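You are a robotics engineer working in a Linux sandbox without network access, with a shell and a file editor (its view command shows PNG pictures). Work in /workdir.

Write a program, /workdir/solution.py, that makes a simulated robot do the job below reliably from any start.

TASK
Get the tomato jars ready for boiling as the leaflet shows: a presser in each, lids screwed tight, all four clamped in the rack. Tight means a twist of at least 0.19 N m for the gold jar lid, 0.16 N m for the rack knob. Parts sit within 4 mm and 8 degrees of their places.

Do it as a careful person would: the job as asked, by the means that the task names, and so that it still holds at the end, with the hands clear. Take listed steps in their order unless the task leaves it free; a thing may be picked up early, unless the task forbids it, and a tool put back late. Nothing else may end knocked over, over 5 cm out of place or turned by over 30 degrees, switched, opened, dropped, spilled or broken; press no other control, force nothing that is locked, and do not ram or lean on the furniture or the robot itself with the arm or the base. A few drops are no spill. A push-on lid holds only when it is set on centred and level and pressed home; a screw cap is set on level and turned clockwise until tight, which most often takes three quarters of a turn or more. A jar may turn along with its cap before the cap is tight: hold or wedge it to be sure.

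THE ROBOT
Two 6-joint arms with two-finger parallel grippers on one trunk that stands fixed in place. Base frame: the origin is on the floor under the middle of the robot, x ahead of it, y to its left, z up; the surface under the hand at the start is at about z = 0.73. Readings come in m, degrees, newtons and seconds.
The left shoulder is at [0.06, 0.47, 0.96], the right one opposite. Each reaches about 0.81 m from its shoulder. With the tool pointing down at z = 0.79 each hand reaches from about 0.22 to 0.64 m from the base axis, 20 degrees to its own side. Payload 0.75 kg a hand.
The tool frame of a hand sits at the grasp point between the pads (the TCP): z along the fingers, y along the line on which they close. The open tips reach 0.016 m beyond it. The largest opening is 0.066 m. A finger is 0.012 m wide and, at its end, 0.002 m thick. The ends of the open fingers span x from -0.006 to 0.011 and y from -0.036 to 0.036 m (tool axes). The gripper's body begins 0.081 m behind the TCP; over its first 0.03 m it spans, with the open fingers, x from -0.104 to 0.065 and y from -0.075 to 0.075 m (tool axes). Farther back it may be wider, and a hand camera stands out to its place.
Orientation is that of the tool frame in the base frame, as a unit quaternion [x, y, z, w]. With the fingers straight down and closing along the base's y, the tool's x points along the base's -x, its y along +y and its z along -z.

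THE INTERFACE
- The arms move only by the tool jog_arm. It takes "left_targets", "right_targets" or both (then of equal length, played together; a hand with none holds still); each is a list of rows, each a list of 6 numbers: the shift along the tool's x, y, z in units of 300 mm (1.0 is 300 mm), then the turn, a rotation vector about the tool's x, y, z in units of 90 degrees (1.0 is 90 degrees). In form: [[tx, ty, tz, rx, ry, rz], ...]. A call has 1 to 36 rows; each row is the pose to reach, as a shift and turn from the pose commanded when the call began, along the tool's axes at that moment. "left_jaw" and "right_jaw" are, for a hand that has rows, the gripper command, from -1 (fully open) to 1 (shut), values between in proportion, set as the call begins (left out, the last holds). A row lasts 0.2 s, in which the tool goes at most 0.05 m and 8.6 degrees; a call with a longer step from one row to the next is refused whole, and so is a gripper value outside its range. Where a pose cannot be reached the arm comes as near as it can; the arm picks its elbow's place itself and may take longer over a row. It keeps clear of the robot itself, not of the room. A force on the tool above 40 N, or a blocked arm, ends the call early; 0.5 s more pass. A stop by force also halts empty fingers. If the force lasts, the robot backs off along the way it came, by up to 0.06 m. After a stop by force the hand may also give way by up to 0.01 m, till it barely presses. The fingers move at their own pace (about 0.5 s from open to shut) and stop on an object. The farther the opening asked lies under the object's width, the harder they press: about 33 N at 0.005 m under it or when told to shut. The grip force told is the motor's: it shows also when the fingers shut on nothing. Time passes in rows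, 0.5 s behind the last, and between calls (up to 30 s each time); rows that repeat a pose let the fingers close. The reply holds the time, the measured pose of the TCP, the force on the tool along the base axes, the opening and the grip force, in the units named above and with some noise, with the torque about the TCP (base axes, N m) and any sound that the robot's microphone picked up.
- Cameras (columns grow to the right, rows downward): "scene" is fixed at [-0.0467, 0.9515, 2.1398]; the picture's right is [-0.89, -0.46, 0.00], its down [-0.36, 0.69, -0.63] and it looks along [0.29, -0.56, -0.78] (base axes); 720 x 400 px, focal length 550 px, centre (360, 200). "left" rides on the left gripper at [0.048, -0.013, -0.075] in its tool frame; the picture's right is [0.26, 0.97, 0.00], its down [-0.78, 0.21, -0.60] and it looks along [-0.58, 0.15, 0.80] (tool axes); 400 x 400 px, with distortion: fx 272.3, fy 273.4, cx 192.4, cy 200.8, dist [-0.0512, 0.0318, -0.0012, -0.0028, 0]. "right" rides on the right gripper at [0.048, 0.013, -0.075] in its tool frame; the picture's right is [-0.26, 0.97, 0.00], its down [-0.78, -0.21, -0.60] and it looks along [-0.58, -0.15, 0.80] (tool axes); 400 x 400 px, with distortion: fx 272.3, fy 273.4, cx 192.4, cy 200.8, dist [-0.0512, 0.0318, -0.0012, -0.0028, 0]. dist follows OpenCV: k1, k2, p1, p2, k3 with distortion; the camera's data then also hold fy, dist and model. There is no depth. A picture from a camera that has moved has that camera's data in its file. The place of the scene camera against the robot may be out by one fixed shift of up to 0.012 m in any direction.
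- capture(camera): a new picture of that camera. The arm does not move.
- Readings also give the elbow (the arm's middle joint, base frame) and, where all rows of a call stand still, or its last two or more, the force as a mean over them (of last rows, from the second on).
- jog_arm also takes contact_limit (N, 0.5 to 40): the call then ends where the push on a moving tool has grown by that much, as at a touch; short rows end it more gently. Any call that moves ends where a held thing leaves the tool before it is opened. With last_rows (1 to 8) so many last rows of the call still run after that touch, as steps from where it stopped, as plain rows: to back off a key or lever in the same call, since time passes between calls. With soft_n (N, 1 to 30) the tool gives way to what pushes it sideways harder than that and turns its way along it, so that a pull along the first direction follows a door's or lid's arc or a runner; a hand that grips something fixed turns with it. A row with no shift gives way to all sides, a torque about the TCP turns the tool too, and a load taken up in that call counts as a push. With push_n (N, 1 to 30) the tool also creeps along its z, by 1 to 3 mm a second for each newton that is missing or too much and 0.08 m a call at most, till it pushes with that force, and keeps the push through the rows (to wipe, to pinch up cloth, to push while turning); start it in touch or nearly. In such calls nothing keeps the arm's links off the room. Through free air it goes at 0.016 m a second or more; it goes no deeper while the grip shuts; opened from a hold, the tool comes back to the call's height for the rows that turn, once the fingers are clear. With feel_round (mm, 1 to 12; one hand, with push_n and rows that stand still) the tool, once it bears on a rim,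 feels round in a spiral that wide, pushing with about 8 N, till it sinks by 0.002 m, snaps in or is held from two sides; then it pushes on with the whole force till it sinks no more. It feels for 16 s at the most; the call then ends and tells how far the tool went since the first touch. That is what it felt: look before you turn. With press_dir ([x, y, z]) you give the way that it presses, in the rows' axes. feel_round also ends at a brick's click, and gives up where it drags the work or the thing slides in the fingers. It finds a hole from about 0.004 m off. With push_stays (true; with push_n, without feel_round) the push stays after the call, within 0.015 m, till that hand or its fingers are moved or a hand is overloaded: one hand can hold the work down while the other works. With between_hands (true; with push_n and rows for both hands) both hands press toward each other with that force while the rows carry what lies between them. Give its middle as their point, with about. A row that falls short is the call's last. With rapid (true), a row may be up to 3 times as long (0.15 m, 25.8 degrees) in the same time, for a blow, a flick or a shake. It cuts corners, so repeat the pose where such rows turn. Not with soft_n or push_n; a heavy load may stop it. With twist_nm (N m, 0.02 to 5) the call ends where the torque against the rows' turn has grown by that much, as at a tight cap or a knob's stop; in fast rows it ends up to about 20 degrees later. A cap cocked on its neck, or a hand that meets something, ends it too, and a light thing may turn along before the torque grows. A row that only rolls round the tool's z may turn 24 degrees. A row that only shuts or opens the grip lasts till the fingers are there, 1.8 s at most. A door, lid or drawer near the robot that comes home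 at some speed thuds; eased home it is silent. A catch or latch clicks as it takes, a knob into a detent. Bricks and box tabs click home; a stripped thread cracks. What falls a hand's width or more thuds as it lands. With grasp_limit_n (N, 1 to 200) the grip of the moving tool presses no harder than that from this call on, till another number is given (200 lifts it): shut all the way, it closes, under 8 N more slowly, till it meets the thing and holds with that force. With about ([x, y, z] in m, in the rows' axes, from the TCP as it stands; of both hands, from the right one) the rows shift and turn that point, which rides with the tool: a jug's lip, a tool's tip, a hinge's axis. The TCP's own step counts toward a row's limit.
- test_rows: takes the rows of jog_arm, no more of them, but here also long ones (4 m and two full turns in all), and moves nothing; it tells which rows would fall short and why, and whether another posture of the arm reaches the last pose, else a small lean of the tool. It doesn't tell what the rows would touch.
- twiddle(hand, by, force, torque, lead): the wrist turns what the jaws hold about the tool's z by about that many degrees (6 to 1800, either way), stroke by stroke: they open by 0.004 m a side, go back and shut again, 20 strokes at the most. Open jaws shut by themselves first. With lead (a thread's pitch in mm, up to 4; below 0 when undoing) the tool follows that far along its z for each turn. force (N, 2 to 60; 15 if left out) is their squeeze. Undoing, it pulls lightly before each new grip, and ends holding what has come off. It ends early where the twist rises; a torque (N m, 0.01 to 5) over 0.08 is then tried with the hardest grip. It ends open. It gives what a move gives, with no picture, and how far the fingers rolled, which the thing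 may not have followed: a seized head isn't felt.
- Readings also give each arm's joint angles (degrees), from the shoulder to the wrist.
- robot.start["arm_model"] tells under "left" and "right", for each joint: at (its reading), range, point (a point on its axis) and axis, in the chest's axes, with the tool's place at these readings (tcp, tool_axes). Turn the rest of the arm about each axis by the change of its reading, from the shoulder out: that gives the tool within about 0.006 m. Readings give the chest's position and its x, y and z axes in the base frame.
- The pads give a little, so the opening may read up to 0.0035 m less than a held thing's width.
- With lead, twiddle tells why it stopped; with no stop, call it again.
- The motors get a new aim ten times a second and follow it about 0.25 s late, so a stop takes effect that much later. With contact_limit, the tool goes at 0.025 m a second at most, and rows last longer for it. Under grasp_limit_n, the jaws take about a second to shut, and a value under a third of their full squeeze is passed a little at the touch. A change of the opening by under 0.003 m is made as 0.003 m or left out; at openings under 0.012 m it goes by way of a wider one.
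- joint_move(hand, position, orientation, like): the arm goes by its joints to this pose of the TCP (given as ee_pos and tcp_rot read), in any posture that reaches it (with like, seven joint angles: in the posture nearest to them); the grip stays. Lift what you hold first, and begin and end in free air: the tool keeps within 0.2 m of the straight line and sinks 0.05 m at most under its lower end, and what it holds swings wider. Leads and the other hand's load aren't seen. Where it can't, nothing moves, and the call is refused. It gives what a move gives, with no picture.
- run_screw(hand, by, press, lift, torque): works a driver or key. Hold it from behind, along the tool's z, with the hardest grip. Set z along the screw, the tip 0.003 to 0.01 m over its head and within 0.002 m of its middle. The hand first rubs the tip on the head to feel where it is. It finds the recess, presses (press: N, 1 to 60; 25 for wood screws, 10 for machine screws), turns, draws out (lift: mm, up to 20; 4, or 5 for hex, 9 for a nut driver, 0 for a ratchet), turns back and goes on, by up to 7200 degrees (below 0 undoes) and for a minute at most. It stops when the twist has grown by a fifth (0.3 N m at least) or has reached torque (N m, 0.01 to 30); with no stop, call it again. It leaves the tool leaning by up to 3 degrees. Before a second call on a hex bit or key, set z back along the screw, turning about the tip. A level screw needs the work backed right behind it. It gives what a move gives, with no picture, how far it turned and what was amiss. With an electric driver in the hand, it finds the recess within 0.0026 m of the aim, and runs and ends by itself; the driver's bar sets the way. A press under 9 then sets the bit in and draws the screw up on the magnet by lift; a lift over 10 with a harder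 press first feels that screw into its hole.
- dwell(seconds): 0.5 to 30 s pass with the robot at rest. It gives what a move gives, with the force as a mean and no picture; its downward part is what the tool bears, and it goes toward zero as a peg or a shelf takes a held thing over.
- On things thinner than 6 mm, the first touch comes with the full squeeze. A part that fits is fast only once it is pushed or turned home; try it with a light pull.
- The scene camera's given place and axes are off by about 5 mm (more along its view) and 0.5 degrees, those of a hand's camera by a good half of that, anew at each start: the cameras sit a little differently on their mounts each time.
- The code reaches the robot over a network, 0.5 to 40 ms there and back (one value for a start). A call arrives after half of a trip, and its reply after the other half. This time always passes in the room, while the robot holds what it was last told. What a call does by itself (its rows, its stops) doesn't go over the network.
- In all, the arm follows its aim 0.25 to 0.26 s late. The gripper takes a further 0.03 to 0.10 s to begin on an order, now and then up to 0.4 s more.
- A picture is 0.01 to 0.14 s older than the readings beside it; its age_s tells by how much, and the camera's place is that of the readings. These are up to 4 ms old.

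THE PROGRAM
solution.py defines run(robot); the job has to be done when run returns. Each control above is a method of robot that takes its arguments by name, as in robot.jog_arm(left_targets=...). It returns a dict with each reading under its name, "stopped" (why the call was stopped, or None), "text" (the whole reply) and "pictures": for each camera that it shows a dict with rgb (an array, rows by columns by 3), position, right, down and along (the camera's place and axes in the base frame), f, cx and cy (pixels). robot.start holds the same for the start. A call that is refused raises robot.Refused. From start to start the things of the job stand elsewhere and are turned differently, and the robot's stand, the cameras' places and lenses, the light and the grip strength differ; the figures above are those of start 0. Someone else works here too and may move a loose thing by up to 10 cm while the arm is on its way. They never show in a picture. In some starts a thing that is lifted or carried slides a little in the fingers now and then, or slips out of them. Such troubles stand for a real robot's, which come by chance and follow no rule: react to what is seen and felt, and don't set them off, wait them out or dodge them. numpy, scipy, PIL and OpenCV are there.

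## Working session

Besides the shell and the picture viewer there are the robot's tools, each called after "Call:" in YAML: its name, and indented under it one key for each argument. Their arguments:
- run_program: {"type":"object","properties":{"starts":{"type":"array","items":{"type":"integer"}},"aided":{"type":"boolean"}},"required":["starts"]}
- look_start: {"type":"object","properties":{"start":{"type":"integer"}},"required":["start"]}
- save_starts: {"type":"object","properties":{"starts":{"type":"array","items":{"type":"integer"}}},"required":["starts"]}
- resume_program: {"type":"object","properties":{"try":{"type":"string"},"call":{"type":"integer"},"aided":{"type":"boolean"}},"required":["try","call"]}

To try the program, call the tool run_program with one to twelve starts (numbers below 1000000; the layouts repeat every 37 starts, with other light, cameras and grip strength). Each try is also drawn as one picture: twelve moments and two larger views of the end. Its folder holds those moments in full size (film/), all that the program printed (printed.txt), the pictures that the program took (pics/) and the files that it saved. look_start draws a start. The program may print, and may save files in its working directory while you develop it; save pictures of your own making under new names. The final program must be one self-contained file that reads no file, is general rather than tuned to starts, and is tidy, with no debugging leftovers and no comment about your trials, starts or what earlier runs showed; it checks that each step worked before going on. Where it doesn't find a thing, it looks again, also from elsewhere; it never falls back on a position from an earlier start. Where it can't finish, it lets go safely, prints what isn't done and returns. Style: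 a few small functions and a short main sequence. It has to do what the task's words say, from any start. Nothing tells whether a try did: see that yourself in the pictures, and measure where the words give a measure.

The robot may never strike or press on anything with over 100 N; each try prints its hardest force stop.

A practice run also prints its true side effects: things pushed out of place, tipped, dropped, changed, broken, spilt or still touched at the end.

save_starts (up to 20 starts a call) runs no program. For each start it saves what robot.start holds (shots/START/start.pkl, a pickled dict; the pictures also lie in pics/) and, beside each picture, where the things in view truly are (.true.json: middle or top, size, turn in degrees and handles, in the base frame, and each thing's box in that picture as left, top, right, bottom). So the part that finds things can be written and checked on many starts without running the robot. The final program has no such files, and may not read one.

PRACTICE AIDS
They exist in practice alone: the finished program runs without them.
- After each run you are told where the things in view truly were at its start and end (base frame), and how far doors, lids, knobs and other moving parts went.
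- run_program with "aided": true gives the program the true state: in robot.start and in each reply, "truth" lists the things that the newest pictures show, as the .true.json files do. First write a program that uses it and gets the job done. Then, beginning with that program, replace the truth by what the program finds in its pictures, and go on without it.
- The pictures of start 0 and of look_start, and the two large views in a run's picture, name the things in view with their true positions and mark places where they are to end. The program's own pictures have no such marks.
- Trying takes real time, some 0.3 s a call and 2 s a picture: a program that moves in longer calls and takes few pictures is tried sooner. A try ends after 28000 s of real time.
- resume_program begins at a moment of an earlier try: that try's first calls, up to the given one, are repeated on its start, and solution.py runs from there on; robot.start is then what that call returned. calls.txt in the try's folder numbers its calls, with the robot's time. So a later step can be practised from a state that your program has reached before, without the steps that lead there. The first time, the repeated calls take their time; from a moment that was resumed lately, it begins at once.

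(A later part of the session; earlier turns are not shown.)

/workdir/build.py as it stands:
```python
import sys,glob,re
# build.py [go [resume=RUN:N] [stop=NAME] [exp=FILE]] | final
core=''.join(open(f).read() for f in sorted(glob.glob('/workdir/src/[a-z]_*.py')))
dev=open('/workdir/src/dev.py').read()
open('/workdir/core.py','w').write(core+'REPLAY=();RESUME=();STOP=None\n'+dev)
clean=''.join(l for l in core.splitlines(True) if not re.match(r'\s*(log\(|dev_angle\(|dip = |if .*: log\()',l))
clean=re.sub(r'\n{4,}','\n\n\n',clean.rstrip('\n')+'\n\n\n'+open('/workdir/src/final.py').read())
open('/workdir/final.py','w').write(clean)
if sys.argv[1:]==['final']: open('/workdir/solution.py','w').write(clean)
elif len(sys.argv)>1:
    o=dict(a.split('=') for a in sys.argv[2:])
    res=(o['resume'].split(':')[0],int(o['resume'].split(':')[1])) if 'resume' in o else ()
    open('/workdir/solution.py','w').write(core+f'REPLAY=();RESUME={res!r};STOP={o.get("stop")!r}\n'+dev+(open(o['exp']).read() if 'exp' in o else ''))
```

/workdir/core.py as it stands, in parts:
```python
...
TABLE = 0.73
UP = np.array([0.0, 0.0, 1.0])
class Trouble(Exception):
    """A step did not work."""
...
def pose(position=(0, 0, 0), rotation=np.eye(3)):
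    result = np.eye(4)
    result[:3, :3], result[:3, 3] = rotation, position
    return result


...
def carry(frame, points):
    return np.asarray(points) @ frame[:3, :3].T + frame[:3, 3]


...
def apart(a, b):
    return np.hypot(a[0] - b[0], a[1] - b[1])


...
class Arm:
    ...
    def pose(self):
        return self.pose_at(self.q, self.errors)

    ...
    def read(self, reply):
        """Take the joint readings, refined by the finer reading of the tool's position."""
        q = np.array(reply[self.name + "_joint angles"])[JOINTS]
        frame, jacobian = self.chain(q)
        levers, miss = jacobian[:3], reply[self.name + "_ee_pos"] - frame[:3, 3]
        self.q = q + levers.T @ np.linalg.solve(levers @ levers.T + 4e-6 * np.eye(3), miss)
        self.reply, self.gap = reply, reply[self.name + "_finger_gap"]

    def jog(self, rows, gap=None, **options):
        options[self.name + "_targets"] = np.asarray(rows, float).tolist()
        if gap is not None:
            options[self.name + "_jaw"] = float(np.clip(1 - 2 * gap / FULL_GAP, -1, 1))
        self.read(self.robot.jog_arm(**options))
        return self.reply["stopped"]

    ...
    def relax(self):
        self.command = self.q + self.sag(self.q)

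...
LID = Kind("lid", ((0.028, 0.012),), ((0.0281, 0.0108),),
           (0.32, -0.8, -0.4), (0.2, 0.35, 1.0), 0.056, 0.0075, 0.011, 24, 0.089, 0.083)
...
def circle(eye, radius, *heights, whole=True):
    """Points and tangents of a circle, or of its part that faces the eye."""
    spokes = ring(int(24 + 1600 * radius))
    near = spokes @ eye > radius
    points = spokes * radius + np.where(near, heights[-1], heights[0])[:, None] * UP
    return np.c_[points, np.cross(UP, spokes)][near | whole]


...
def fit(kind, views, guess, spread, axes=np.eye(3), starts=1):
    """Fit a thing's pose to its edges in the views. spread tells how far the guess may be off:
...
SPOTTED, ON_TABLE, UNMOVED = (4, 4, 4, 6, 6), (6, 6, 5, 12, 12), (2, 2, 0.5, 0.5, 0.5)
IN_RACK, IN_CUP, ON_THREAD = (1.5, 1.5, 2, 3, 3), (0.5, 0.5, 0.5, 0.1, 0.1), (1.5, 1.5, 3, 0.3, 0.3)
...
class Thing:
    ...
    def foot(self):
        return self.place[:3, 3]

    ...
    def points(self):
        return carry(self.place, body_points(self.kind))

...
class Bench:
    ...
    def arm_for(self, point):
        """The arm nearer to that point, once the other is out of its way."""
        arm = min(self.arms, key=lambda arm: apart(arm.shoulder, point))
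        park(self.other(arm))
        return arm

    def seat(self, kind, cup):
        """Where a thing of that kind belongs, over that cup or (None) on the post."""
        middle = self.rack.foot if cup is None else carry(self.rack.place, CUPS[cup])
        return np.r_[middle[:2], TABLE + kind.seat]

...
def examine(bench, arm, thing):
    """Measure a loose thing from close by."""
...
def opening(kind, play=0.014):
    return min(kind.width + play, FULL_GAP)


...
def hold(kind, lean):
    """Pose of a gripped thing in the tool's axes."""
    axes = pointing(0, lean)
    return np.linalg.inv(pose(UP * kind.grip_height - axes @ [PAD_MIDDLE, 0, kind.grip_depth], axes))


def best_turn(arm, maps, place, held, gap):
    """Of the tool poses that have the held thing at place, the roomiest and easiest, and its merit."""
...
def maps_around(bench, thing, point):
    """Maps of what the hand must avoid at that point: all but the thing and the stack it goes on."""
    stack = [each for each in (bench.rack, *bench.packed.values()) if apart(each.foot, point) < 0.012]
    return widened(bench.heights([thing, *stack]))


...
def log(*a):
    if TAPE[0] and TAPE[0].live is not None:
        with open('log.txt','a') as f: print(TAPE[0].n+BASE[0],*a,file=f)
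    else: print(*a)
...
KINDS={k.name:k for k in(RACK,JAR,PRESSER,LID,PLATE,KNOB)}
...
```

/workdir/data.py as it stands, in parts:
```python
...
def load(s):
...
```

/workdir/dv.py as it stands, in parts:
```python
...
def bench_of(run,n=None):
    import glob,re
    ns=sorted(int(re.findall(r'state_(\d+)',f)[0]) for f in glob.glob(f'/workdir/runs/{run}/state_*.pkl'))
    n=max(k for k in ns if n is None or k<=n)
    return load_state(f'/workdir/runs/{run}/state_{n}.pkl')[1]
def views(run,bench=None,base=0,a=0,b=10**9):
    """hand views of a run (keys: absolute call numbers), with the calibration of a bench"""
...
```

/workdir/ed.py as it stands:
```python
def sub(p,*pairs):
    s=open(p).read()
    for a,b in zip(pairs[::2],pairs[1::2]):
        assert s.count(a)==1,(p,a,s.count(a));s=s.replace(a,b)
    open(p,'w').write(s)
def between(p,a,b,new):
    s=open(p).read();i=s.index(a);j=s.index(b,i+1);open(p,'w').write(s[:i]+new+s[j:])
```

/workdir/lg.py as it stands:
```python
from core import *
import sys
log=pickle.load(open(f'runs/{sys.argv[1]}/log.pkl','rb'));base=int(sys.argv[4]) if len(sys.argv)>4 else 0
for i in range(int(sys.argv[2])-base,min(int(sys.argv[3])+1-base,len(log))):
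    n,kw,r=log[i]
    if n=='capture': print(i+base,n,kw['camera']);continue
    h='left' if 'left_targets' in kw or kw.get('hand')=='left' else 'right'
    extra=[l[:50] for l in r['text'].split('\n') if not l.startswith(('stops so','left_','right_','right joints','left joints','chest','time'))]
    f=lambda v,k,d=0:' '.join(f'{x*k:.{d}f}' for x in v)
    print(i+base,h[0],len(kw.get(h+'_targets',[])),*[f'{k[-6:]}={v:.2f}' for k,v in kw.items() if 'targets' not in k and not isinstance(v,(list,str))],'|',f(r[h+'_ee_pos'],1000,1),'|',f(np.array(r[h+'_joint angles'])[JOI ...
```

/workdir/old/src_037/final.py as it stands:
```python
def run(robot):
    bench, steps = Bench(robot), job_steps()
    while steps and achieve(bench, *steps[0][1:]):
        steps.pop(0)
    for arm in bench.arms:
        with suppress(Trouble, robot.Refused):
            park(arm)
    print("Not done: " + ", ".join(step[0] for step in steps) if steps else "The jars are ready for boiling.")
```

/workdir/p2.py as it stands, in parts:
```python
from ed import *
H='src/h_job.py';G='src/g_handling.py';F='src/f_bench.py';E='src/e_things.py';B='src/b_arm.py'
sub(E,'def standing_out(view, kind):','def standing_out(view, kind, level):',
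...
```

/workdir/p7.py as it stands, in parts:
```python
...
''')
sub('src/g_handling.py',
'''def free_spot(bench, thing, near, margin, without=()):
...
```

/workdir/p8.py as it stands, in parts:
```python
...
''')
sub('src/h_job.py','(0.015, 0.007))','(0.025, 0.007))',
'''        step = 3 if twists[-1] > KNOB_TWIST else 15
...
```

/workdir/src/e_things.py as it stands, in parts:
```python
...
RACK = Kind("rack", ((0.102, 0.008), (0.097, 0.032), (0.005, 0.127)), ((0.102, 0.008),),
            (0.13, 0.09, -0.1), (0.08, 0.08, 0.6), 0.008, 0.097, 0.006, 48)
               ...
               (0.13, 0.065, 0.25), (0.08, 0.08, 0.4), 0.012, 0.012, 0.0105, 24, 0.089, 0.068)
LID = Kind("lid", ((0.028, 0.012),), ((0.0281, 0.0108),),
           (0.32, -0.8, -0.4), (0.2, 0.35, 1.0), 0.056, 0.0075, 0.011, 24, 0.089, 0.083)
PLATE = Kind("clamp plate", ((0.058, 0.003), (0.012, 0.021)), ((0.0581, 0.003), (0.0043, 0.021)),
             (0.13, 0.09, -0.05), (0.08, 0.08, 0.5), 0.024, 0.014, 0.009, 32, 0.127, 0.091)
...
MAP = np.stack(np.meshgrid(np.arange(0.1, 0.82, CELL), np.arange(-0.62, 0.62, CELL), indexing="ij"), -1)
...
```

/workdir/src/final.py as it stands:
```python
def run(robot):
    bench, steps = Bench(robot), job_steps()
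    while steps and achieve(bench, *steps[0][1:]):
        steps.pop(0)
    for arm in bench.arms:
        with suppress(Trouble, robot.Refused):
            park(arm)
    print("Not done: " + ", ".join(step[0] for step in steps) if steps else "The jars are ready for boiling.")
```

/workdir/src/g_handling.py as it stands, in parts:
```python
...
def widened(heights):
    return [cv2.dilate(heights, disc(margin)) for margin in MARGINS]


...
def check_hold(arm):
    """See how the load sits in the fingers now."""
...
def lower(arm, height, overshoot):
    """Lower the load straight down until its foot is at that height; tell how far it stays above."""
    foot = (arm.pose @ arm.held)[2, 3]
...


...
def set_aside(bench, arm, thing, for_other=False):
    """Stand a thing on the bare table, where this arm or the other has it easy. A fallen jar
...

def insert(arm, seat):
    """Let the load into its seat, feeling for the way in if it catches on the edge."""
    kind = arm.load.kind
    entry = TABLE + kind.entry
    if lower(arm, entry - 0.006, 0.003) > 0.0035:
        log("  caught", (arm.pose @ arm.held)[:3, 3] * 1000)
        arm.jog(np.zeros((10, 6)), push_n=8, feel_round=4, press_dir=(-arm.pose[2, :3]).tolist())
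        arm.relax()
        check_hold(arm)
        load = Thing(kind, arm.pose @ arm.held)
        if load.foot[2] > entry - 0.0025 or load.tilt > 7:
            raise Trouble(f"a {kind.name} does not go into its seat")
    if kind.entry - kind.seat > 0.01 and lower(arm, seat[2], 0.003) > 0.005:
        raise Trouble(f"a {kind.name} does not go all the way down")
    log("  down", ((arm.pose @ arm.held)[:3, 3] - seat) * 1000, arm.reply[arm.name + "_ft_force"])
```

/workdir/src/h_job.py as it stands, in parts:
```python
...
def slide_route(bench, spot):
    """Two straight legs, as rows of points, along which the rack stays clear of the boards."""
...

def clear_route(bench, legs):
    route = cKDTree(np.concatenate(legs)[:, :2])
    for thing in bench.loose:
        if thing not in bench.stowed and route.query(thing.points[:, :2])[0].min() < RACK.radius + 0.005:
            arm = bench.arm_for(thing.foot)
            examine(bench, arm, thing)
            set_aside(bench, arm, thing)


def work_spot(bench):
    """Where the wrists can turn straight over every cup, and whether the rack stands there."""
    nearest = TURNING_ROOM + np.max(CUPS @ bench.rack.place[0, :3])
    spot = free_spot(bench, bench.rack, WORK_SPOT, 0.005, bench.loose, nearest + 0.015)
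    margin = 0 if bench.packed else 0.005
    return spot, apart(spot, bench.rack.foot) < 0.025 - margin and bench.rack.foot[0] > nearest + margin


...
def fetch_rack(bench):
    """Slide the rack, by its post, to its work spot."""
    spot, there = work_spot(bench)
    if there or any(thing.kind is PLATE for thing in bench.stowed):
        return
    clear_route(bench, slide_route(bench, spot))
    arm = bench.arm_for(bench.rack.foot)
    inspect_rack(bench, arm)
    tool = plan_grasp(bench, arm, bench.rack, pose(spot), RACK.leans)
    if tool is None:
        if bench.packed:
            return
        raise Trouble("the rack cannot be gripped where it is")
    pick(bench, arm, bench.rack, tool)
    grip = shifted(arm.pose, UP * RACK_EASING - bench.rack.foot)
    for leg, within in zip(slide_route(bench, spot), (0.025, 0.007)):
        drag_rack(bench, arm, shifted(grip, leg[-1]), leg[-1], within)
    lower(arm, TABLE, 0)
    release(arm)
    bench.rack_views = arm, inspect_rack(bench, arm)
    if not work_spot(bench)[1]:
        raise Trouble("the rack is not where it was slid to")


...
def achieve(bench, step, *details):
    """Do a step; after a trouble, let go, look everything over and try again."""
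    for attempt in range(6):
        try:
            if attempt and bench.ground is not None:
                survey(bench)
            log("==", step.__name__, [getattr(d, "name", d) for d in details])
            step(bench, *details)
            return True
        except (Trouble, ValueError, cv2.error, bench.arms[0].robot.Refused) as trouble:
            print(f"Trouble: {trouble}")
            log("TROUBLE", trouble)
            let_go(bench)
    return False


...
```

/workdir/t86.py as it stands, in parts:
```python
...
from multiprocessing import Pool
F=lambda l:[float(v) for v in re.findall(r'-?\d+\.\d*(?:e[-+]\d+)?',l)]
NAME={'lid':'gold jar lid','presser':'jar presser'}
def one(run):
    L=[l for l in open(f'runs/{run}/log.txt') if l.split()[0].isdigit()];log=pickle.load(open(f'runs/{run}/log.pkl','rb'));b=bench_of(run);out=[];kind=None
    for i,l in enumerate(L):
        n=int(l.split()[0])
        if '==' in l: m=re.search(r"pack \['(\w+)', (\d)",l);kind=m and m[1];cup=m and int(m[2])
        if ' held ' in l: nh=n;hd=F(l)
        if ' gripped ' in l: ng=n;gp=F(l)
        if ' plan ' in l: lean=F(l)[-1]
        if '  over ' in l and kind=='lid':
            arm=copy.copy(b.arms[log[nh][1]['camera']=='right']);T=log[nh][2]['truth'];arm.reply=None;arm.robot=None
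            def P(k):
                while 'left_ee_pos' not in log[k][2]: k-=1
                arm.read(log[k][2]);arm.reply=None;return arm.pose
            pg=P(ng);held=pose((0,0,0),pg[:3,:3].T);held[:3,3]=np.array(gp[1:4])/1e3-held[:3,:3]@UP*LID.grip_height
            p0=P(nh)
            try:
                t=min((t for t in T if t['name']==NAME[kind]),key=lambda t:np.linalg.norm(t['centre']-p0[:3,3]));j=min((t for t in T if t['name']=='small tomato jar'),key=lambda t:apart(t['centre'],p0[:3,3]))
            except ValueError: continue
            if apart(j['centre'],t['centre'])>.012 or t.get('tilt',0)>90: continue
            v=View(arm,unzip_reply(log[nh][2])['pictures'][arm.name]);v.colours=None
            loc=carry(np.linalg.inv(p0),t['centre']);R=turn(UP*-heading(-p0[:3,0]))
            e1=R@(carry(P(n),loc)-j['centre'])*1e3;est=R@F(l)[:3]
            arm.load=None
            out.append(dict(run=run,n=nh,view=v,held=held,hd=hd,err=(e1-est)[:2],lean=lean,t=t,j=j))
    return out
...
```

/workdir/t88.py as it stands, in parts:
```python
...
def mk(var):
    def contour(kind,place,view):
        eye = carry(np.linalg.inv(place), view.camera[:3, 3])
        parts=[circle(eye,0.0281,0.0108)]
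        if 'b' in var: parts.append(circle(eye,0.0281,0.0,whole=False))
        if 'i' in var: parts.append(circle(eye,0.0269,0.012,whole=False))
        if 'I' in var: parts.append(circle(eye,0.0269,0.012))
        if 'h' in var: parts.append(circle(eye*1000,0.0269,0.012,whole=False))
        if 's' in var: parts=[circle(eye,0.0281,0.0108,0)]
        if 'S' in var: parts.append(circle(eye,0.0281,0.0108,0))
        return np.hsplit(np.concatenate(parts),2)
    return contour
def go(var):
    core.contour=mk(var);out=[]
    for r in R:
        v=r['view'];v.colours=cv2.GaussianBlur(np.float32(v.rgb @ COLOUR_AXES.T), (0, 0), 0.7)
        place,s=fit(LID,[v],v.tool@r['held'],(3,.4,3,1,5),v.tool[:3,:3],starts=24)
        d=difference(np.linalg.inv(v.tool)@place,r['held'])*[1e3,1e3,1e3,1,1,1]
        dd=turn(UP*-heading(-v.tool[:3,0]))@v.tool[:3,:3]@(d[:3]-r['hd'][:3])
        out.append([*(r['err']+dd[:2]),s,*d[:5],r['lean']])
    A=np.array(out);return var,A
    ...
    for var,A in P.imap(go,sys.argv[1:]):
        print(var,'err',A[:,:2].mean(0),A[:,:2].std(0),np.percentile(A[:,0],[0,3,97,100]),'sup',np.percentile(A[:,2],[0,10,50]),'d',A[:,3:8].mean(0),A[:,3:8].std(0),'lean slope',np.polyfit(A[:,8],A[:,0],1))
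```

```bash
cd /workdir && python - <<'E'
from ed import *
sub('t88.py',"r['err']+dd[:2]","r['err']-dd[:2]","r['lean']])","r['lean'],np.abs(d[:5]-r['hd'][:5]).max()])",
"        print(var,","        if var=='x': ok=A[:,9]<1.5;print(ok.sum())\n        A=A[ok];print(var,")
E
time python t88.py x b i I h s S bi bh
```

```text
96
x err [0.11 0.15] [0.99 0.56] [-2.78 -1.9   1.83  1.97] sup [0.91 0.94 0.98] d [-0.47 -0.1  -0.28  0.08 -0.14] [1.02 0.19 0.81 0.26 0.44] lean slope [-0.04  0.32]
b err [0.64 0.03] [0.57 0.52] [-0.63 -0.21  1.87  2.17] sup [0.85 0.88 0.92] d [-0.02  0.02 -0.79  0.08  0.03] [0.69 0.08 0.47 0.23 0.39] lean slope [0.01 0.58]
i err [0.42 0.1 ] [0.57 0.54] [-0.76 -0.5   1.79  1.89] sup [0.9  0.92 0.95] d [-0.19 -0.05 -0.45  0.15 -0.58] [0.71 0.1  0.46 0.28 0.42] lean slope [-0.01  0.48]
I err [0.56 0.04] [0.57 0.53] [-0.64 -0.33  1.89  2.02] sup [0.67 0.9  0.93] d [-0.06  0.01 -0.69  0.08 -0.31] [0.71 0.07 0.47 0.23 0.41] lean slope [-0.01  0.6 ]
h err [0.45 0.1 ] [0.57 0.54] [-0.69 -0.48  1.81  1.89] sup [0.72 0.92 0.94] d [-0.16 -0.05 -0.49  0.12 -0.53] [0.71 0.1  0.45 0.27 0.42] lean slope [-0.01  0.52]
s err [0.44 0.07] [0.58 0.53] [-0.82 -0.45  1.7   1.97] sup [0.82 0.85 0.93] d [-0.17 -0.02 -0.4   0.27 -0.82] [0.76 0.1  0.49 0.32 1.11] lean slope [0.   0.43]
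S err [0.59 0.04] [0.56 0.53] [-0.61 -0.23  1.88  2.03] sup [0.85 0.88 0.93] d [-0.05  0.   -0.74  0.11 -0.05] [0.69 0.09 0.45 0.27 0.4 ] lean slope [0.01 0.56]
bi err [0.57 0.05] [0.56 0.53] [-0.66 -0.26  1.78  2.05] sup [0.86 0.88 0.92] d [-0.07 -0.   -0.62  0.14 -0.38] [0.69 0.08 0.46 0.25 0.37] lean slope [0.01 0.51]
bh err [0.58 0.05] [0.56 0.52] [-0.65 -0.22  1.79  2.05] sup [0.72 0.88 0.92] d [-0.06 -0.01 -0.63  0.12 -0.38] [0.69 0.08 0.46 0.24 0.36] lean slope [0.01 0.53]
real	1m7.976s
user	2m0.355s
sys	0m1.786s
```

```bash
cd /workdir && cat > t89.py <<'E'
from dv import *
import glob,json
for n in (70,124,153,400):
    b=bench_of('049_start83',n);t=min(b.loose,key=lambda t:t.foot[0])
    for a in b.arms:
        m=maps_around(b,t,t.foot)
        print(n,a.name,t.foot,[(l,round(best_turn(a,m,t.place,hold(LID,l),opening(LID))[0],1)) for l in range(-20,45,8)])
seen={}
for f in sorted(glob.glob('runs/04*/log.txt')):
    l=[l for l in open(f) if ' survey [(' in l]
    if l:
        s=int(f.split('start')[1].split('/')[0]);T=eval(l[0].split('survey')[1]);seen[s]=[t for t in T if np.hypot(t[1]-300,t[2])<200 or t[1]<240]
for s in sorted(seen,key=lambda s:s%37): print(s%37,s,seen[s])
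E
python t89.py | sed 's/np.float64//g'
```

```text
70 left [ 0.21 -0.05  0.73] [(-20, (-4.8)), (-12, -inf), (-4, -inf), (4, -inf), (12, -inf), (20, (8.5)), (28, (9.1)), (36, (5.0)), (44, (1.8))]
70 right [ 0.21 -0.05  0.73] [(-20, (-1.0)), (-12, -inf), (-4, -inf), (4, -inf), (12, -inf), (20, (11.1)), (28, (13.0)), (36, (13.0)), (44, (12.9))]
124 left [ 0.21 -0.05  0.73] [(-20, -inf), (-12, -inf), (-4, -inf), (4, -inf), (12, -inf), (20, (2.1)), (28, (3.2)), (36, -inf), (44, -inf)]
124 right [ 0.21 -0.05  0.73] [(-20, -inf), (-12, -inf), (-4, -inf), (4, -inf), (12, -inf), (20, (2.8)), (28, (2.7)), (36, -inf), (44, -inf)]
153 left [ 0.21 -0.05  0.73] [(-20, -inf), (-12, -inf), (-4, -inf), (4, -inf), (12, -inf), (20, -inf), (28, -inf), (36, -inf), (44, -inf)]
153 right [ 0.21 -0.05  0.73] [(-20, -inf), (-12, -inf), (-4, -inf), (4, -inf), (12, -inf), (20, -inf), (28, -inf), (36, -inf), (44, -inf)]
400 left [ 0.21 -0.05  0.73] [(-20, -inf), (-12, -inf), (-4, -inf), (4, -inf), (12, -inf), (20, -inf), (28, -inf), (36, -inf), (44, -inf)]
400 right [ 0.21 -0.05  0.73] [(-20, -inf), (-12, -inf), (-4, -inf), (4, -inf), (12, -inf), (20, -inf), (28, -inf), (36, -inf), (44, -inf)]
0 37 [('p', 403, 111), ('p', 277, 179)]
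0 74 [('p', 403, 111), ('p', 277, 180)]
1 1 []
1 38 []
2 39 [('p', 347, 188)]
3 3 [('l', 405, -169)]
3 77 [('l', 406, -169)]
4 41 [('p', 365, 112)]
4 78 [('p', 365, 112)]
5 42 [('j', 417, 123)]
5 79 [('j', 416, 123)]
6 43 [('j', 471, 86), ('p', 320, 156), ('p', 368, 71)]
7 7 [('j', 458, 84), ('p', 369, 70), ('p', 387, 134), ('p', 269, 173)]
7 44 [('j', 459, 84), ('p', 369, 70), ('p', 387, 134), ('p', 268, 173)]
8 45 []
8 82 []
9 46 [('l', 207, -54)]
9 83 [('l', 207, -52)]
10 47 [('p', 404, 114)]
11 11 [('p', 396, 111), ('p', 370, 180)]
12 49 [('p', 402, 159)]
13 13 [('j', 398, 165)]
13 87 [('j', 398, 167)]
14 51 []
15 15 [('l', 413, -156)]
15 89 [('l', 411, -156)]
16 16 [('p', 434, 104), ('p', 342, 178)]
16 53 [('p', 434, 103), ('p', 342, 177)]
17 54 [('j', 366, 163)]
18 18 [('j', 467, 58), ('p', 380, 97)]
18 55 [('j', 468, 57), ('p', 380, 97)]
19 19 [('l', 271, -189), ('p', 401, 169)]
19 93 [('l', 270, -188), ('p', 401, 169)]
20 20 [('j', 478, 83), ('p', 405, 66)]
20 57 [('j', 479, 81), ('p', 406, 65)]
21 21 [('l', 405, -169), ('p', 402, 162)]
21 95 [('l', 404, -170), ('p', 401, 162)]
22 22 [('j', 450, 97), ('p', 333, 170)]
22 59 [('j', 449, 99), ('p', 331, 171)]
23 23 [('l', 417, -162), ('p', 379, 176)]
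23 97 [('l', 416, -161), ('p', 379, 176)]
24 24 [('j', 408, 166)]
24 98 [('j', 409, 167)]
25 25 [('l', 259, -163), ('p', 419, 151)]
25 99 [('l', 259, -161), ('p', 419, 152)]
26 26 []
26 63 []
```

```bash
cd /workdir && for s in 87 74 79 93; do echo "--- $s"; grep -B7 -A1 "does not slide" runs/049_start$s/log.txt | cut -c1-150; done; grep -A12 "pack \['lid', 0" runs/046_start46/log.txt | head -30| cut -c1-150; tail -3 runs/046_start46/log.txt
```

```text
--- 87
70 done looking over the table 102s
70 == pack ['jar', 0]
75 rack [491.82  10.09] 0.93
75   plan [26.6 24. ]
78 rack [490.21  10.3 ] 0.97
82   gripped 7.3 [ 2.59 -0.19  6.27]
83   slid [327.11   5.15 730.  ] [403.59   4.79 728.74] [1.0, -2.6, 0.4]
83 TROUBLE the rack does not slide
119 rack [452.05  10.25] 0.85
119 survey [('c', 607, -194), ('j', 513, 367), ('j', 615, 172), ('j', 518, 276), ('j', 396, 166), ('l', 331, -272), ('l', 501, -164), ('l', 476, -248)
119 == pack ['jar', 0]
124 rack [451.4    9.86] 0.97
124   plan [27.41 20.  ]
127 rack [450.27  10.1 ] 0.98
134   gripped 7.3 [ 3.93 -0.2   7.37]
135   slid [328.14   5.05 730.  ] [338.6    5.96 732.02] [-3.2, 3.5, 0.5]
135 TROUBLE the rack does not slide
171 rack [375.68   5.66] 0.78
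--- 74
70 done looking over the table 96s
70 == pack ['jar', 0]
74 rack [457.03 -42.29] 0.95
74   plan [28.44 12.  ]
77 rack [457.08 -42.53] 0.96
80   gripped 7.5 [ 2.53 -0.01  5.09]
81   slid [319.54 -41.27 730.  ] [328.6  -43.06 734.36] [0.1, 2.9, 0.5]
81 TROUBLE the rack does not slide
119 rack [370.37 -41.78] 0.89
--- 79
70 done looking over the table 83s
70 == pack ['jar', 0]
74 rack [506.88 -93.63] 0.97
74   plan [28.44 12.  ]
77 rack [506.32 -93.71] 0.97
83   gripped 7.4 [3.39 0.14 4.18]
84   slid [354.16 -96.86 730.  ] [408.89 -98.12 731.25] [0.3, 0.7, -0.9]
84 TROUBLE the rack does not slide
122 rack [447.74 -96.28] 0.88
--- 93
70 done looking over the table 97s
70 == pack ['jar', 0]
75 rack [481.63  11.93] 0.94
75   plan [26.97 24.  ]
78 rack [480.66  11.83] 0.98
82   gripped 7.4 [ 1.52 -0.01  4.69]
83   slid [320.33   5.91 730.  ] [344.59   7.36 732.46] [-4.2, 5.7, -1.2]
83 TROUBLE the rack does not slide
119 rack [385.78   8.18] 0.85grep: runs/046_start46/log.txt: No such file or directory
tail: cannot open 'runs/046_start46/log.txt' for reading: No such file or directory
```

```bash
cd /workdir && python lg.py 049_start87 82 85; python lg.py 049_start87 134 136; python lg.py 049_start74 80 82;  python lg.py 049_start79 83 85; python lg.py 049_start93 82 84; python - <<'E'
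import pickle,glob,re
log=pickle.load(open('/workdir/runs/049_start87/log.pkl','rb'));print(log[83][2]['stopped']);print(log[83][2]['text'][:600])
for f in sorted(glob.glob('/workdir/runs/04[4689]*/log.txt')):
    L=open(f).read().split('\n')
    for i,l in enumerate(L):
        if 'gripped 7' in l or 'gripped 6' in l or 'gripped 8' in l:
            print(f[14:26],L[i-2].split('plan')[-1],l.split('gripped')[1],'SLIP' if any('does not slide' in m for m in L[i:i+5]) else '')
E
```

```text
82 l 3 ft_jaw=1.00 | 482.3 12.4 830.7 | 47 48 61 1 49 -3 | 7.3 | 5 -4 8 | 0.0
83 l 27 | 396.9 9.4 829.2 | 54 38 80 -3 39 7 | 0.0 | 1 -3 0 | 0.04 stopped in row 14 (left hand): the held thing left
84 l 3 ft_jaw=0.76 | 397.1 9.2 829.3 | 54 38 80 -3 39 7 | 8.0 | 2 -2 1 | 0.02
85 l 7 | 396.3 9.0 882.5 | 54 34 77 -2 47 6 | 8.0 | 1 -2 -6 | 0.06
134 l 3 ft_jaw=1.00 | 442.9 11.6 832.5 | 50 45 66 -0 51 1 | 7.3 | -5 6 3 | -0.1
135 l 21 | 333.7 10.1 834.3 | 61 34 87 -5 42 15 | 0.0 | -3 4 0 | 0.01 stopped in row 17 (left hand): the held thing left
136 l 3 ft_jaw=0.76 | 334.2 9.7 834.6 | 61 34 87 -6 42 15 | 8.0 | 2 -1 1 | -0.06
80 r 3 ht_jaw=1.00 | 459.4 -45.0 832.9 | 46 47 61 4 61 -2 | 7.5 | -7 -8 2 | 0.03
81 r 23 | 331.7 -45.0 836.9 | 57 32 88 1 50 11 | 0.0 | 0 3 0 | -0.01 stopped in row 19 (right hand): the held thing lef
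82 l 3 ft_jaw=-1.00 | 297.5 267.0 995.9 | 26 -14 122 26 65 -73 | 66.0 | 1 -1 1 | -0.02
83 r 3 ht_jaw=1.00 | 511.3 -91.7 830.9 | 40 47 62 0 58 4 | 7.4 | 1 1 1 | 0.11
84 r 25 | 413.0 -95.2 831.7 | 47 33 88 -2 46 13 | 0.0 | 0 1 -1 | 0.02 stopped in row 15 (right hand): the held thing lef
85 l 3 ft_jaw=-1.00 | 302.8 261.3 995.3 | 27 -14 122 26 62 -74 | 66.0 | 2 -1 0 | -0.07
82 l 3 ft_jaw=1.00 | 480.8 7.8 835.6 | 47 47 64 4 44 -1 | 7.4 | 2 -2 5 | 0.02
83 l 27 | 343.1 4.4 837.2 | 60 32 91 -5 33 19 | 0.0 | -4 6 -1 | -0.01 stopped in row 21 (left hand): the held thing left
84 l 3 ft_jaw=0.76 | 343.5 3.9 837.5 | 60 32 91 -5 33 19 | 7.9 | 1 -1 0 | 0.0
stopped in row 14 (left hand): the held thing left the tool; the commanded pose is now the measured one
time: 162.4
left_ee_pos: [0.3969, 0.0094, 0.8292]
left_tcp_rot: [0.407, 0.893, -0.081, 0.174]
left_ft_force: [1.0, -2.6, 0.4]
left_torque: [0.15, 0.04, 0.04]
left_finger_gap: 0.0
left_grip_force: 18.3
left_joint angles: [54.5, 38.3, 0.0, 80.5, -3.0, 39.2, 7.4]
left_elbow: [0.1949, 0.281, 1.1589]
right_ee_pos: [0.2869, -0.2751, 0.9876]
right_tcp_rot: [0.724, -0.664, -0.141, -0.125]
right_ft_force: [2.0, 0.9, 1.8]
right_torque: [-0.11, 0.08, 0.03]
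right_finger_gap: 0.0661
right_grip_force: 0.1
right_joint angles: [27.4, -15.2, 0.0, 123.1, 22.2, 65.6, -75.7]
right_elbow: [0.0411, -0.48, 1.2649]
l
044_start42/  [28.41 12.  ]  7.4 [ 2.3  -0.25  4.72] 
044_start45/  [24.46 40.  ]  7.3 [ 4.63 -0.41  6.57] 
044_start51/  [26.46 28.  ]  7.4 [ 3.42 -0.03  5.72] 
044_start51/  [29.97  0.  ]  7.2 [ 2.92 -0.15  5.36] 
044_start53/  [27.88 16.  ]  7.6 [ 2.92 -0.18  6.18] 
044_start57/  [29.97  0.  ]  7.5 [2.8  0.06 5.36] 
044_start59/  [27.93 16.  ]  7.5 [3.94 0.35 5.71] 
044_start63/  [27.47 20.  ]  7.6 [ 1.57 -0.39  4.  ] 
044_start7/l  [29.93  0.  ]  7.4 [ 2.33 -0.74  5.95] 
046_start38/  [25.81 32.  ]  7.5 [ 3.   -0.02  5.64] 
046_start38/  [27.97 16.  ]  7.5 [2.75 0.15 6.62] 
046_start38/  [25.11 20.  ]  7.3 [ 1.83 -0.26  6.07] SLIP
046_start38/  [29.83  0.  ]  7.3 [2.4  0.05 6.07] 
046_start38/  [27.9 16. ]  7.5 [2.9  0.62 5.57] 
046_start38/  [27.72  0.  ]  7.3 [2.32 0.04 6.76] SLIP
046_start39/  [26.45 28.  ]  7.3 [2.57 0.1  4.15] 
046_start39/  [27.89 16.  ]  7.3 [2.06 0.45 4.51] 
046_start39/  [29.47  0.  ]  7.3 [ 3.04 -0.31  5.51] SLIP
046_start39/  [29.13  0.  ]  7.3 [2.76 0.21 4.91] SLIP
046_start39/  [14.97  0.  ]  7.3 [ 3.66 -0.11  6.88] SLIP
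046_start39/  [27.96 16.  ]  7.3 [3.32 0.14 5.8 ] 
046_start41/  [28.47 12.  ]  7.3 [2.8  0.25 6.62] 
046_start41/  [27.95 16.  ]  7.3 [ 2.69 -0.08  5.46] 
046_start41/  [26.19  4.  ]  7.3 [ 2.96 -0.16  5.95] SLIP
046_start41/  [27.99 16.  ]  7.3 [ 2.48 -0.1   5.45] 
046_start41/  [28.  8.]  7.3 [2.5  0.04 5.59] 
046_start47/  [27.91 16.  ]  7.6 [ 3.36 -0.04  5.2 ] 
046_start47/  [27.89 16.  ]  7.4 [3.49 0.32 5.46] 
046_start47/  [27.87 16.  ]  7.4 [ 2.68 -0.17  6.35] 
046_start47/  [26.13  8.  ]  7.6 [2.81 0.25 3.9 ] 
046_start49/  [26.97 24.  ]  7.2 [1.78 0.05 3.89] 
046_start49/  [27.86 16.  ]  7.2 [ 2.92 -0.09  5.54] 
046_start49/  [22.46 12.  ]  7.2 [ 3.35 -0.24  6.19] SLIP
046_start49/  [23.4  8. ]  7.2 [ 2.48 -0.24  5.38] SLIP
046_start49/  [28.91  8.  ]  7.2 [ 3.31 -0.09  7.58] 
046_start49/  [27.97 16.  ]  7.2 [ 2.2  -0.03  5.69] 
046_start54/  [26.82 24.  ]  7.6 [3.11 0.07 4.12] 
046_start54/  [29.41  4.  ]  7.6 [ 2.89 -0.18  4.99] 
046_start54/  [27.93 16.  ]  7.6 [3.21 0.14 6.69] 
046_start54/  [28.84  8.  ]  7.2 [2.68 0.02 5.42] 
046_start54/  [27.94 16.  ]  7.2 [ 3.09 -0.11  5.13] 
046_start54/  [24.  0.]  7.2 [ 2.85 -0.16  5.68] 
048_start38/  [25.81 32.  ]  7.5 [2.71 0.16 5.29] 
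048_start38/  [27.97 16.  ]  7.3 [3.99 0.4  6.06] 
048_start38/  [14.95  0.  ]  7.3 [ 2.92 -0.01  6.29] 
048_start38/  [27.86 16.  ]  7.5 [ 2.88 -0.29  6.01] 
048_start39/  [26.45 28.  ]  7.3 [ 2.66 -0.04  5.78] 
048_start39/  [27.98 16.  ]  7.3 [2.8  0.41 5.08] 
048_start39/  [28.76  0.  ]  7.3 [2.51 0.07 7.29] 
048_start39/  [27.89 16.  ]  7.3 [1.99 0.12 5.17] 
048_start39/  [26.99  0.  ]  7.3 [ 2.86 -0.11  5.08] 
048_start44/  [29.91  0.  ]  7.3 [ 2.47 -0.07  4.92] 
048_start44/  [27.91 16.  ]  7.3 [ 2.48 -0.15  4.72] 
048_start44/  [28.79  4.  ]  7.3 [ 2.7  -0.33  6.63] 
048_start44/  [27.99 16.  ]  7.3 [4.08 0.35 6.81] 
048_start49/  [26.98 24.  ]  7.2 [3.2  0.   6.32] 
048_start49/  [27.98 16.  ]  7.2 [ 3.71 -0.39  6.67] 
048_start49/  [14.95  0.  ]  7.2 [ 3.65 -0.    5.59] 
048_start49/  [27.88 16.  ]  7.2 [ 2.73 -0.28  5.44] 
048_start55/  [28.92  8.  ]  7.5 [3.35 0.09 7.64] 
048_start55/  [27.95 16.  ]  7.5 [2.16 0.08 5.02] 
048_start55/  [29.22  0.  ]  7.5 [4.11 0.22 3.98] SLIP
048_start55/  [21.35 20.  ]  7.5 [4.16 0.07 4.76] 
048_start55/  [27.92 16.  ]  7.5 [3.41 0.16 6.26] 
048_start82/  [26.44 28.  ]  7.4 [3.14 0.25 5.67] SLIP
048_start82/  [27.46 20.  ]  7.4 [ 4.02 -0.22  5.78] 
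048_start82/  [27.94 16.  ]  7.4 [ 2.3  -0.31  6.1 ] 
048_start82/  [26.9  0. ]  7.4 [2.02 0.22 6.18] 
048_start82/  [27.93 16.  ]  7.4 [3.18 0.13 5.69] 
048_start82/  [23.73  0.  ]  7.4 [ 3.97 -0.07  4.97] SLIP
048_start82/  [23.73  0.  ]  7.4 [ 3.77 -0.08  5.85] 
048_start82/  [29.74  0.  ]  7.4 [3.1  0.03 5.19] 
049_start74/  [28.44 12.  ]  7.5 [ 2.53 -0.01  5.09] SLIP
049_start74/  [29.95  0.  ]  7.5 [2.15 0.25 5.07] 
049_start77/  [27.46 20.  ]  7.6 [ 4.57 -0.35  6.7 ] 
049_start78/  [28.47 12.  ]  7.3 [3.2  0.06 5.48] 
049_start79/  [28.44 12.  ]  7.4 [3.39 0.14 4.18] SLIP
049_start79/  [29.97  0.  ]  7.2 [3.59 0.18 7.  ] 
049_start83/  [29.9  0. ]  7.3 [1.32 0.03 3.92] 
049_start87/  [26.6 24. ]  7.3 [ 2.59 -0.19  6.27] SLIP
049_start87/  [27.41 20.  ]  7.3 [ 3.93 -0.2   7.37] SLIP
049_start87/  [28.94  8.  ]  7.3 [3.23 0.37 6.54] 
049_start89/  [26.43 28.  ]  7.4 [3.29 0.16 5.9 ] 
049_start93/  [26.97 24.  ]  7.4 [ 1.52 -0.01  4.69] SLIP
049_start93/  [26.44 28.  ]  7.4 [3.56 0.03 5.55] 
049_start95/  [26.96 24.  ]  7.4 [2.57 0.34 7.27] 
049_start97/  [24.65 36.  ]  7.2 [ 3.24 -0.17  6.87] 
049_start98/  [27.47 20.  ]  7.3 [ 2.74 -0.11  6.16] 
049_start99/  [26.94 24.  ]  7.4 [ 3.79 -0.43  5.45] 
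```

```bash
cd /workdir && cat > t90.py <<'E'
from dv import *
import re,glob,dataclasses,sys
from multiprocessing import Pool
F=lambda l:[float(v) for v in re.findall(r'-?\d+\.\d*(?:e[-+]\d+)?',l)]
V={'old':((0.0281,0.0108),),'S':((0.0281,0.0108),(0.0281,0.0108,0)),'S3':((0.0283,0.0108),(0.0283,0.0108,0)),'S2':((0.0282,0.0108),(0.0282,0.0108,0))}
def one(run):
    L=[l for l in open(f'runs/{run}/log.txt') if l.split()[0].isdigit()];vs=views(run);out=[];step=''
    for i,l in enumerate(L):
        n=int(l.split()[0])
        if '==' in l: step=l;k=0
        if 'fit lid' in l:
            f=F(l);k+=1;ks=sorted(x for x in vs if x<=n)
            mode='thread%d'%k if 'tighten' in step else ['','examine','pick','rack'][min(k,3)]
            w=[vs[x] for x in ks[-(1 if mode=='pick' else 2):]]
            sp={'examine':ON_TABLE,'pick':UNMOVED,'rack':IN_RACK}.get(mode,ON_THREAD)
            t=min((t for v in w for t in v.truth if t['name']=='gold jar lid'),key=lambda t:apart(t['centre'],np.array(f[:2])/1e3))
            if t.get('tilt',0)>3: continue
            row=[]
            for name,r in V.items():
                p,s=fit(dataclasses.replace(LID,rings=r),w,pose(np.array(f[:3])/1e3),sp,starts=6)
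                row.append([*(carry(p,UP*.011)[:2]*1e3-f[:2]),(p[2,3]-t['centre'][2]+.006)*1e3,Thing(LID,p).tilt,s])
            out.append((mode,row))
    return out
with Pool(2) as Pl: R=sum(Pl.map(one,['049_start%d'%s for s in(77,78,79,87,89,93,95,97)]),[])
for m in sorted({r[0] for r in R}):
    A=np.array([r[1] for r in R if r[0]==m]);print(m,len(A))
    for i,n in enumerate(V): print('  ',n,A[:,i].mean(0),A[:,i].std(0),'z',A[:,i,2].min().round(2),A[:,i,2].max().round(2),'tilt',A[:,i,3].max().round(1),'sup',A[:,i,4].min().round(2))
E
time python t90.py; python - <<'E'
from ed import *
sub('t88.py',"        return np.hsplit","        if '3' in var: parts=[circle(eye,0.0283,0.0108),circle(eye,0.0283,0.0108,0)]\n        if '2' in var: parts=[circle(eye,0.0282,0.0108),circle(eye,0.0282,0.0108,0)]\n        return np.hsplit")
E
python t88.py x 2 3
```

```text
examine 29
   old [-0.04 -0.13  1.09  1.18  0.95] [0.16 0.14 0.79 0.61 0.01] z -0.16 3.62 tilt 3.4 sup 0.93
   S [-0.01 -0.19  0.95  1.62  0.92] [0.13 0.11 0.7  0.41 0.01] z -0.26 2.28 tilt 2.4 sup 0.9
   S3 [ 0.06 -0.16  0.88  1.38  0.92] [0.13 0.11 0.68 0.4  0.02] z -0.37 2.21 tilt 2.3 sup 0.88
   S2 [ 0.02 -0.18  0.92  1.5   0.92] [0.13 0.11 0.69 0.42 0.02] z -0.34 2.23 tilt 2.3 sup 0.89
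pick 29
   old [-0.03 -0.02  1.37  0.3   0.96] [0.09 0.06 0.46 0.14 0.02] z 0.07 2.91 tilt 0.5 sup 0.9
   S [-0.05 -0.02  1.37  0.36  0.93] [0.12 0.07 0.47 0.16 0.03] z 0.08 2.94 tilt 0.7 sup 0.86
   S3 [0.24 0.05 0.79 0.33 0.93] [0.12 0.07 0.45 0.17 0.03] z -0.51 2.31 tilt 0.7 sup 0.85
   S2 [0.1  0.01 1.07 0.35 0.93] [0.11 0.06 0.45 0.17 0.03] z -0.22 2.61 tilt 0.7 sup 0.86
rack 32
   old [-0.02 -0.06  0.84  0.56  0.94] [0.07 0.07 0.45 0.21 0.02] z 0.16 1.61 tilt 0.9 sup 0.89
   S [-0.02 -0.07  0.72  0.68  0.92] [0.08 0.07 0.45 0.28 0.02] z -0.01 1.51 tilt 1.2 sup 0.87
   S3 [0.01 0.03 0.62 0.58 0.92] [0.08 0.08 0.42 0.33 0.02] z -0.16 1.4 tilt 1.6 sup 0.86
   S2 [-0.   -0.02  0.67  0.62  0.92] [0.07 0.07 0.44 0.3  0.03] z -0.14 1.47 tilt 1.5 sup 0.87
thread1 32
   old [-0.04 -0.    0.65  0.22  0.92] [0.03 0.02 0.44 0.13 0.03] z -0.41 1.33 tilt 0.5 sup 0.87
   S [-0.02 -0.02  0.55  0.3   0.89] [0.06 0.03 0.4  0.16 0.03] z -0.4 1.18 tilt 0.7 sup 0.83
   S3 [0.01 0.01 0.44 0.25 0.9 ] [0.07 0.07 0.38 0.13 0.03] z -0.51 1.06 tilt 0.5 sup 0.84
   S2 [-0.01 -0.    0.5   0.27  0.9 ] [0.06 0.04 0.39 0.15 0.03] z -0.45 1.12 tilt 0.5 sup 0.83
thread2 32
   old [-0.04 -0.01  0.63  0.21  0.92] [0.04 0.03 0.46 0.12 0.04] z -0.4 1.38 tilt 0.5 sup 0.81
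   S [-0.02 -0.01  0.52  0.27  0.89] [0.07 0.03 0.4  0.15 0.04] z -0.39 1.21 tilt 0.5 sup 0.78
   S3 [-0.    0.01  0.41  0.24  0.9 ] [0.08 0.08 0.39 0.13 0.03] z -0.47 1.14 tilt 0.5 sup 0.82
   S2 [-0.01 -0.    0.47  0.25  0.89] [0.07 0.05 0.39 0.14 0.03] z -0.4 1.2 tilt 0.6 sup 0.81
96
x err [0.11 0.15] [0.99 0.56] [-2.78 -1.9   1.83  1.97] sup [0.91 0.94 0.98] d [-0.47 -0.1  -0.28  0.08 -0.14] [1.02 0.19 0.81 0.26 0.44] lean slope [-0.04  0.32]
2 err [0.41 0.09] [0.56 0.52] [-0.73 -0.42  1.64  1.79] sup [0.86 0.88 0.93] d [-0.21 -0.04 -0.44  0.11 -0.06] [0.7  0.09 0.47 0.26 0.4 ] lean slope [0.  0.4]
3 err [0.23 0.14] [0.55 0.52] [-0.88 -0.61  1.44  1.63] sup [0.86 0.88 0.93] d [-0.37 -0.09 -0.17  0.11 -0.05] [0.7  0.09 0.47 0.27 0.4 ] lean slope [-0.    0.24]
real	0m19.606s
user	0m35.729s
sys	0m2.365s
```

```bash
cd /workdir && python - <<'E'
from ed import *
sub('src/e_things.py','((0.0281, 0.0108),),','((0.0283, 0.0108), (0.0283, 0.0108, 0)),')
between('src/g_handling.py','def insert(arm, seat):','    log("  down"','''def insert(arm, seat):
    """Let the load into its seat, feeling for the way in if it catches on the edge."""
    kind = arm.load.kind
    entry = TABLE + kind.entry
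    caught = lower(arm, entry - 0.006, 0.003) > 0.0035
    if caught:
        log("  caught", (arm.pose @ arm.held)[:3, 3] * 1000)
        arm.jog(np.zeros((10, 6)), push_n=8, feel_round=4, press_dir=(-arm.pose[2, :3]).tolist())
        arm.relax()
    if caught or kind is LID:
        check_hold(arm)
        load = Thing(kind, arm.pose @ arm.held)
        log("  seated", (load.foot - seat) * 1000, round(load.tilt, 1))
        if caught and load.foot[2] > entry - 0.0025 or load.tilt > (4.5 if kind is LID else 7):
            raise Trouble(f"a {kind.name} does not go into its seat")
    if kind.entry - kind.seat > 0.01 and lower(arm, seat[2], 0.003) > 0.005:
        raise Trouble(f"a {kind.name} does not go all the way down")
''')
between('src/h_job.py','def clear_route(bench, legs):','def work_spot','''def hemmed_in(bench, thing, spot):
    """Whether the full rack at that spot would leave a hand too little room to grip the thing."""
    full_rack = np.linalg.norm(MAP - spot[:2], axis=2) < RACK.radius
    kind, maps = thing.kind, widened(np.where(full_rack, TABLE + PLATE.seat, bench.ground))
    return apart(thing.foot, spot) < RACK.radius + kind.radius + 0.06 and all(
        best_turn(arm, maps, thing.place, hold(kind, lean), opening(kind))[0] < 5
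        for lean in kind.leans for arm in bench.arms)


def clear_route(bench, spot):
    """Set aside what is in the rack's way to that spot."""
    route = cKDTree(np.concatenate(slide_route(bench, spot))[:, :2])
    for thing in [thing for thing in bench.loose if thing not in bench.stowed]:
        if route.query(thing.points[:, :2])[0].min() < RACK.radius + 0.005 or hemmed_in(bench, thing, spot):
            arm = bench.arm_for(thing.foot)
            examine(bench, arm, thing)
            set_aside(bench, arm, thing)


''')
sub('src/h_job.py','clear_route(bench, slide_route(bench, spot))','clear_route(bench, spot)','for attempt in range(6):','for attempt in range(8):')
E
python build.py && cat > t91.py <<'E'
from dv import *
import glob,time
for f in sorted(glob.glob('runs/04[2-9]*/log.txt'),key=lambda f:int(f.split('start')[1].split('/')[0])%37):
    run=f.split('/')[1]
    ns=sorted(int(g.split('_')[-1][:-4]) for g in glob.glob(f'runs/{run}/state_*.pkl'))
    if len(ns)<2 or ns[1]>140: continue
    b=bench_of(run,ns[1]);t0=time.time()
    b.loose=[Thing(KINDS[t.kind.name],t.place) for t in b.loose]
    spot,_=work_spot(b);route=cKDTree(np.concatenate(slide_route(b,spot))[:,:2])
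    print(run,np.int32(spot[:2]*1e3),[(t.kind.name,np.int32(t.foot[:2]*1e3).tolist(),bool(route.query(t.points[:,:2])[0].min()<RACK.radius+.005),hemmed_in(b,t,spot)) for t in b.loose if apart(t.foot,spot)<RACK.radius+t.kind.radius+.06],round(time.time()-t0,1))
E
python t91.py | grep -v "\[\] "
```

```text
045_start37 [302   0] [('presser', [403, 111], False, False), ('presser', [277, 179], False, False)] 0.1
049_start74 [302   0] [('presser', [403, 111], False, False), ('presser', [277, 180], False, False)] 0.1
049_start78 [300   0] [('presser', [365, 112], False, False)] 0.3
045_start41 [300   0] [('presser', [365, 112], False, False)] 0.3
046_start41 [300   0] [('presser', [365, 112], False, False)] 0.3
044_start42 [302   0] [('jar', [417, 123], False, False)] 0.1
049_start79 [302   0] [('jar', [416, 123], False, False)] 0.1
045_start43 [302 -31] [('presser', [368, 71], True, True)] 0.5
048_start44 [300 -45] [('presser', [369, 70], False, False)] 0.1
044_start7 [300 -47] [('presser', [369, 70], False, False)] 0.1
049_start83 [304  52] [('lid', [207, -52], False, True)] 0.6
045_start46 [300  46] [('lid', [207, -54], False, True)] 0.6
046_start47 [302   0] [('presser', [404, 114], False, False)] 0.1
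044_start53 [304   0] [('presser', [434, 103], False, False), ('presser', [342, 177], False, False)] 0.1
046_start54 [304   0] [('jar', [366, 163], False, False)] 0.1
045_start54 [304   0] [('jar', [365, 163], False, False)] 0.1
048_start55 [300 -37] [('presser', [380, 97], False, False)] 0.1
042_start20 [302 -29] [('presser', [405, 66], False, False)] 0.0
044_start57 [302 -29] [('presser', [406, 65], False, False)] 0.0
042_start22 [300   0] [('jar', [450, 97], False, False), ('presser', [333, 170], False, False)] 0.1
044_start59 [300   0] [('jar', [449, 99], False, False), ('presser', [331, 171], False, False)] 0.1
049_start99 [302   0] [('lid', [259, -161], False, False)] 0.1
042_start25 [302   0] [('lid', [259, -163], False, False)] 0.1
```

```bash
cd /workdir && python build.py go
```

```text
(no output)
```

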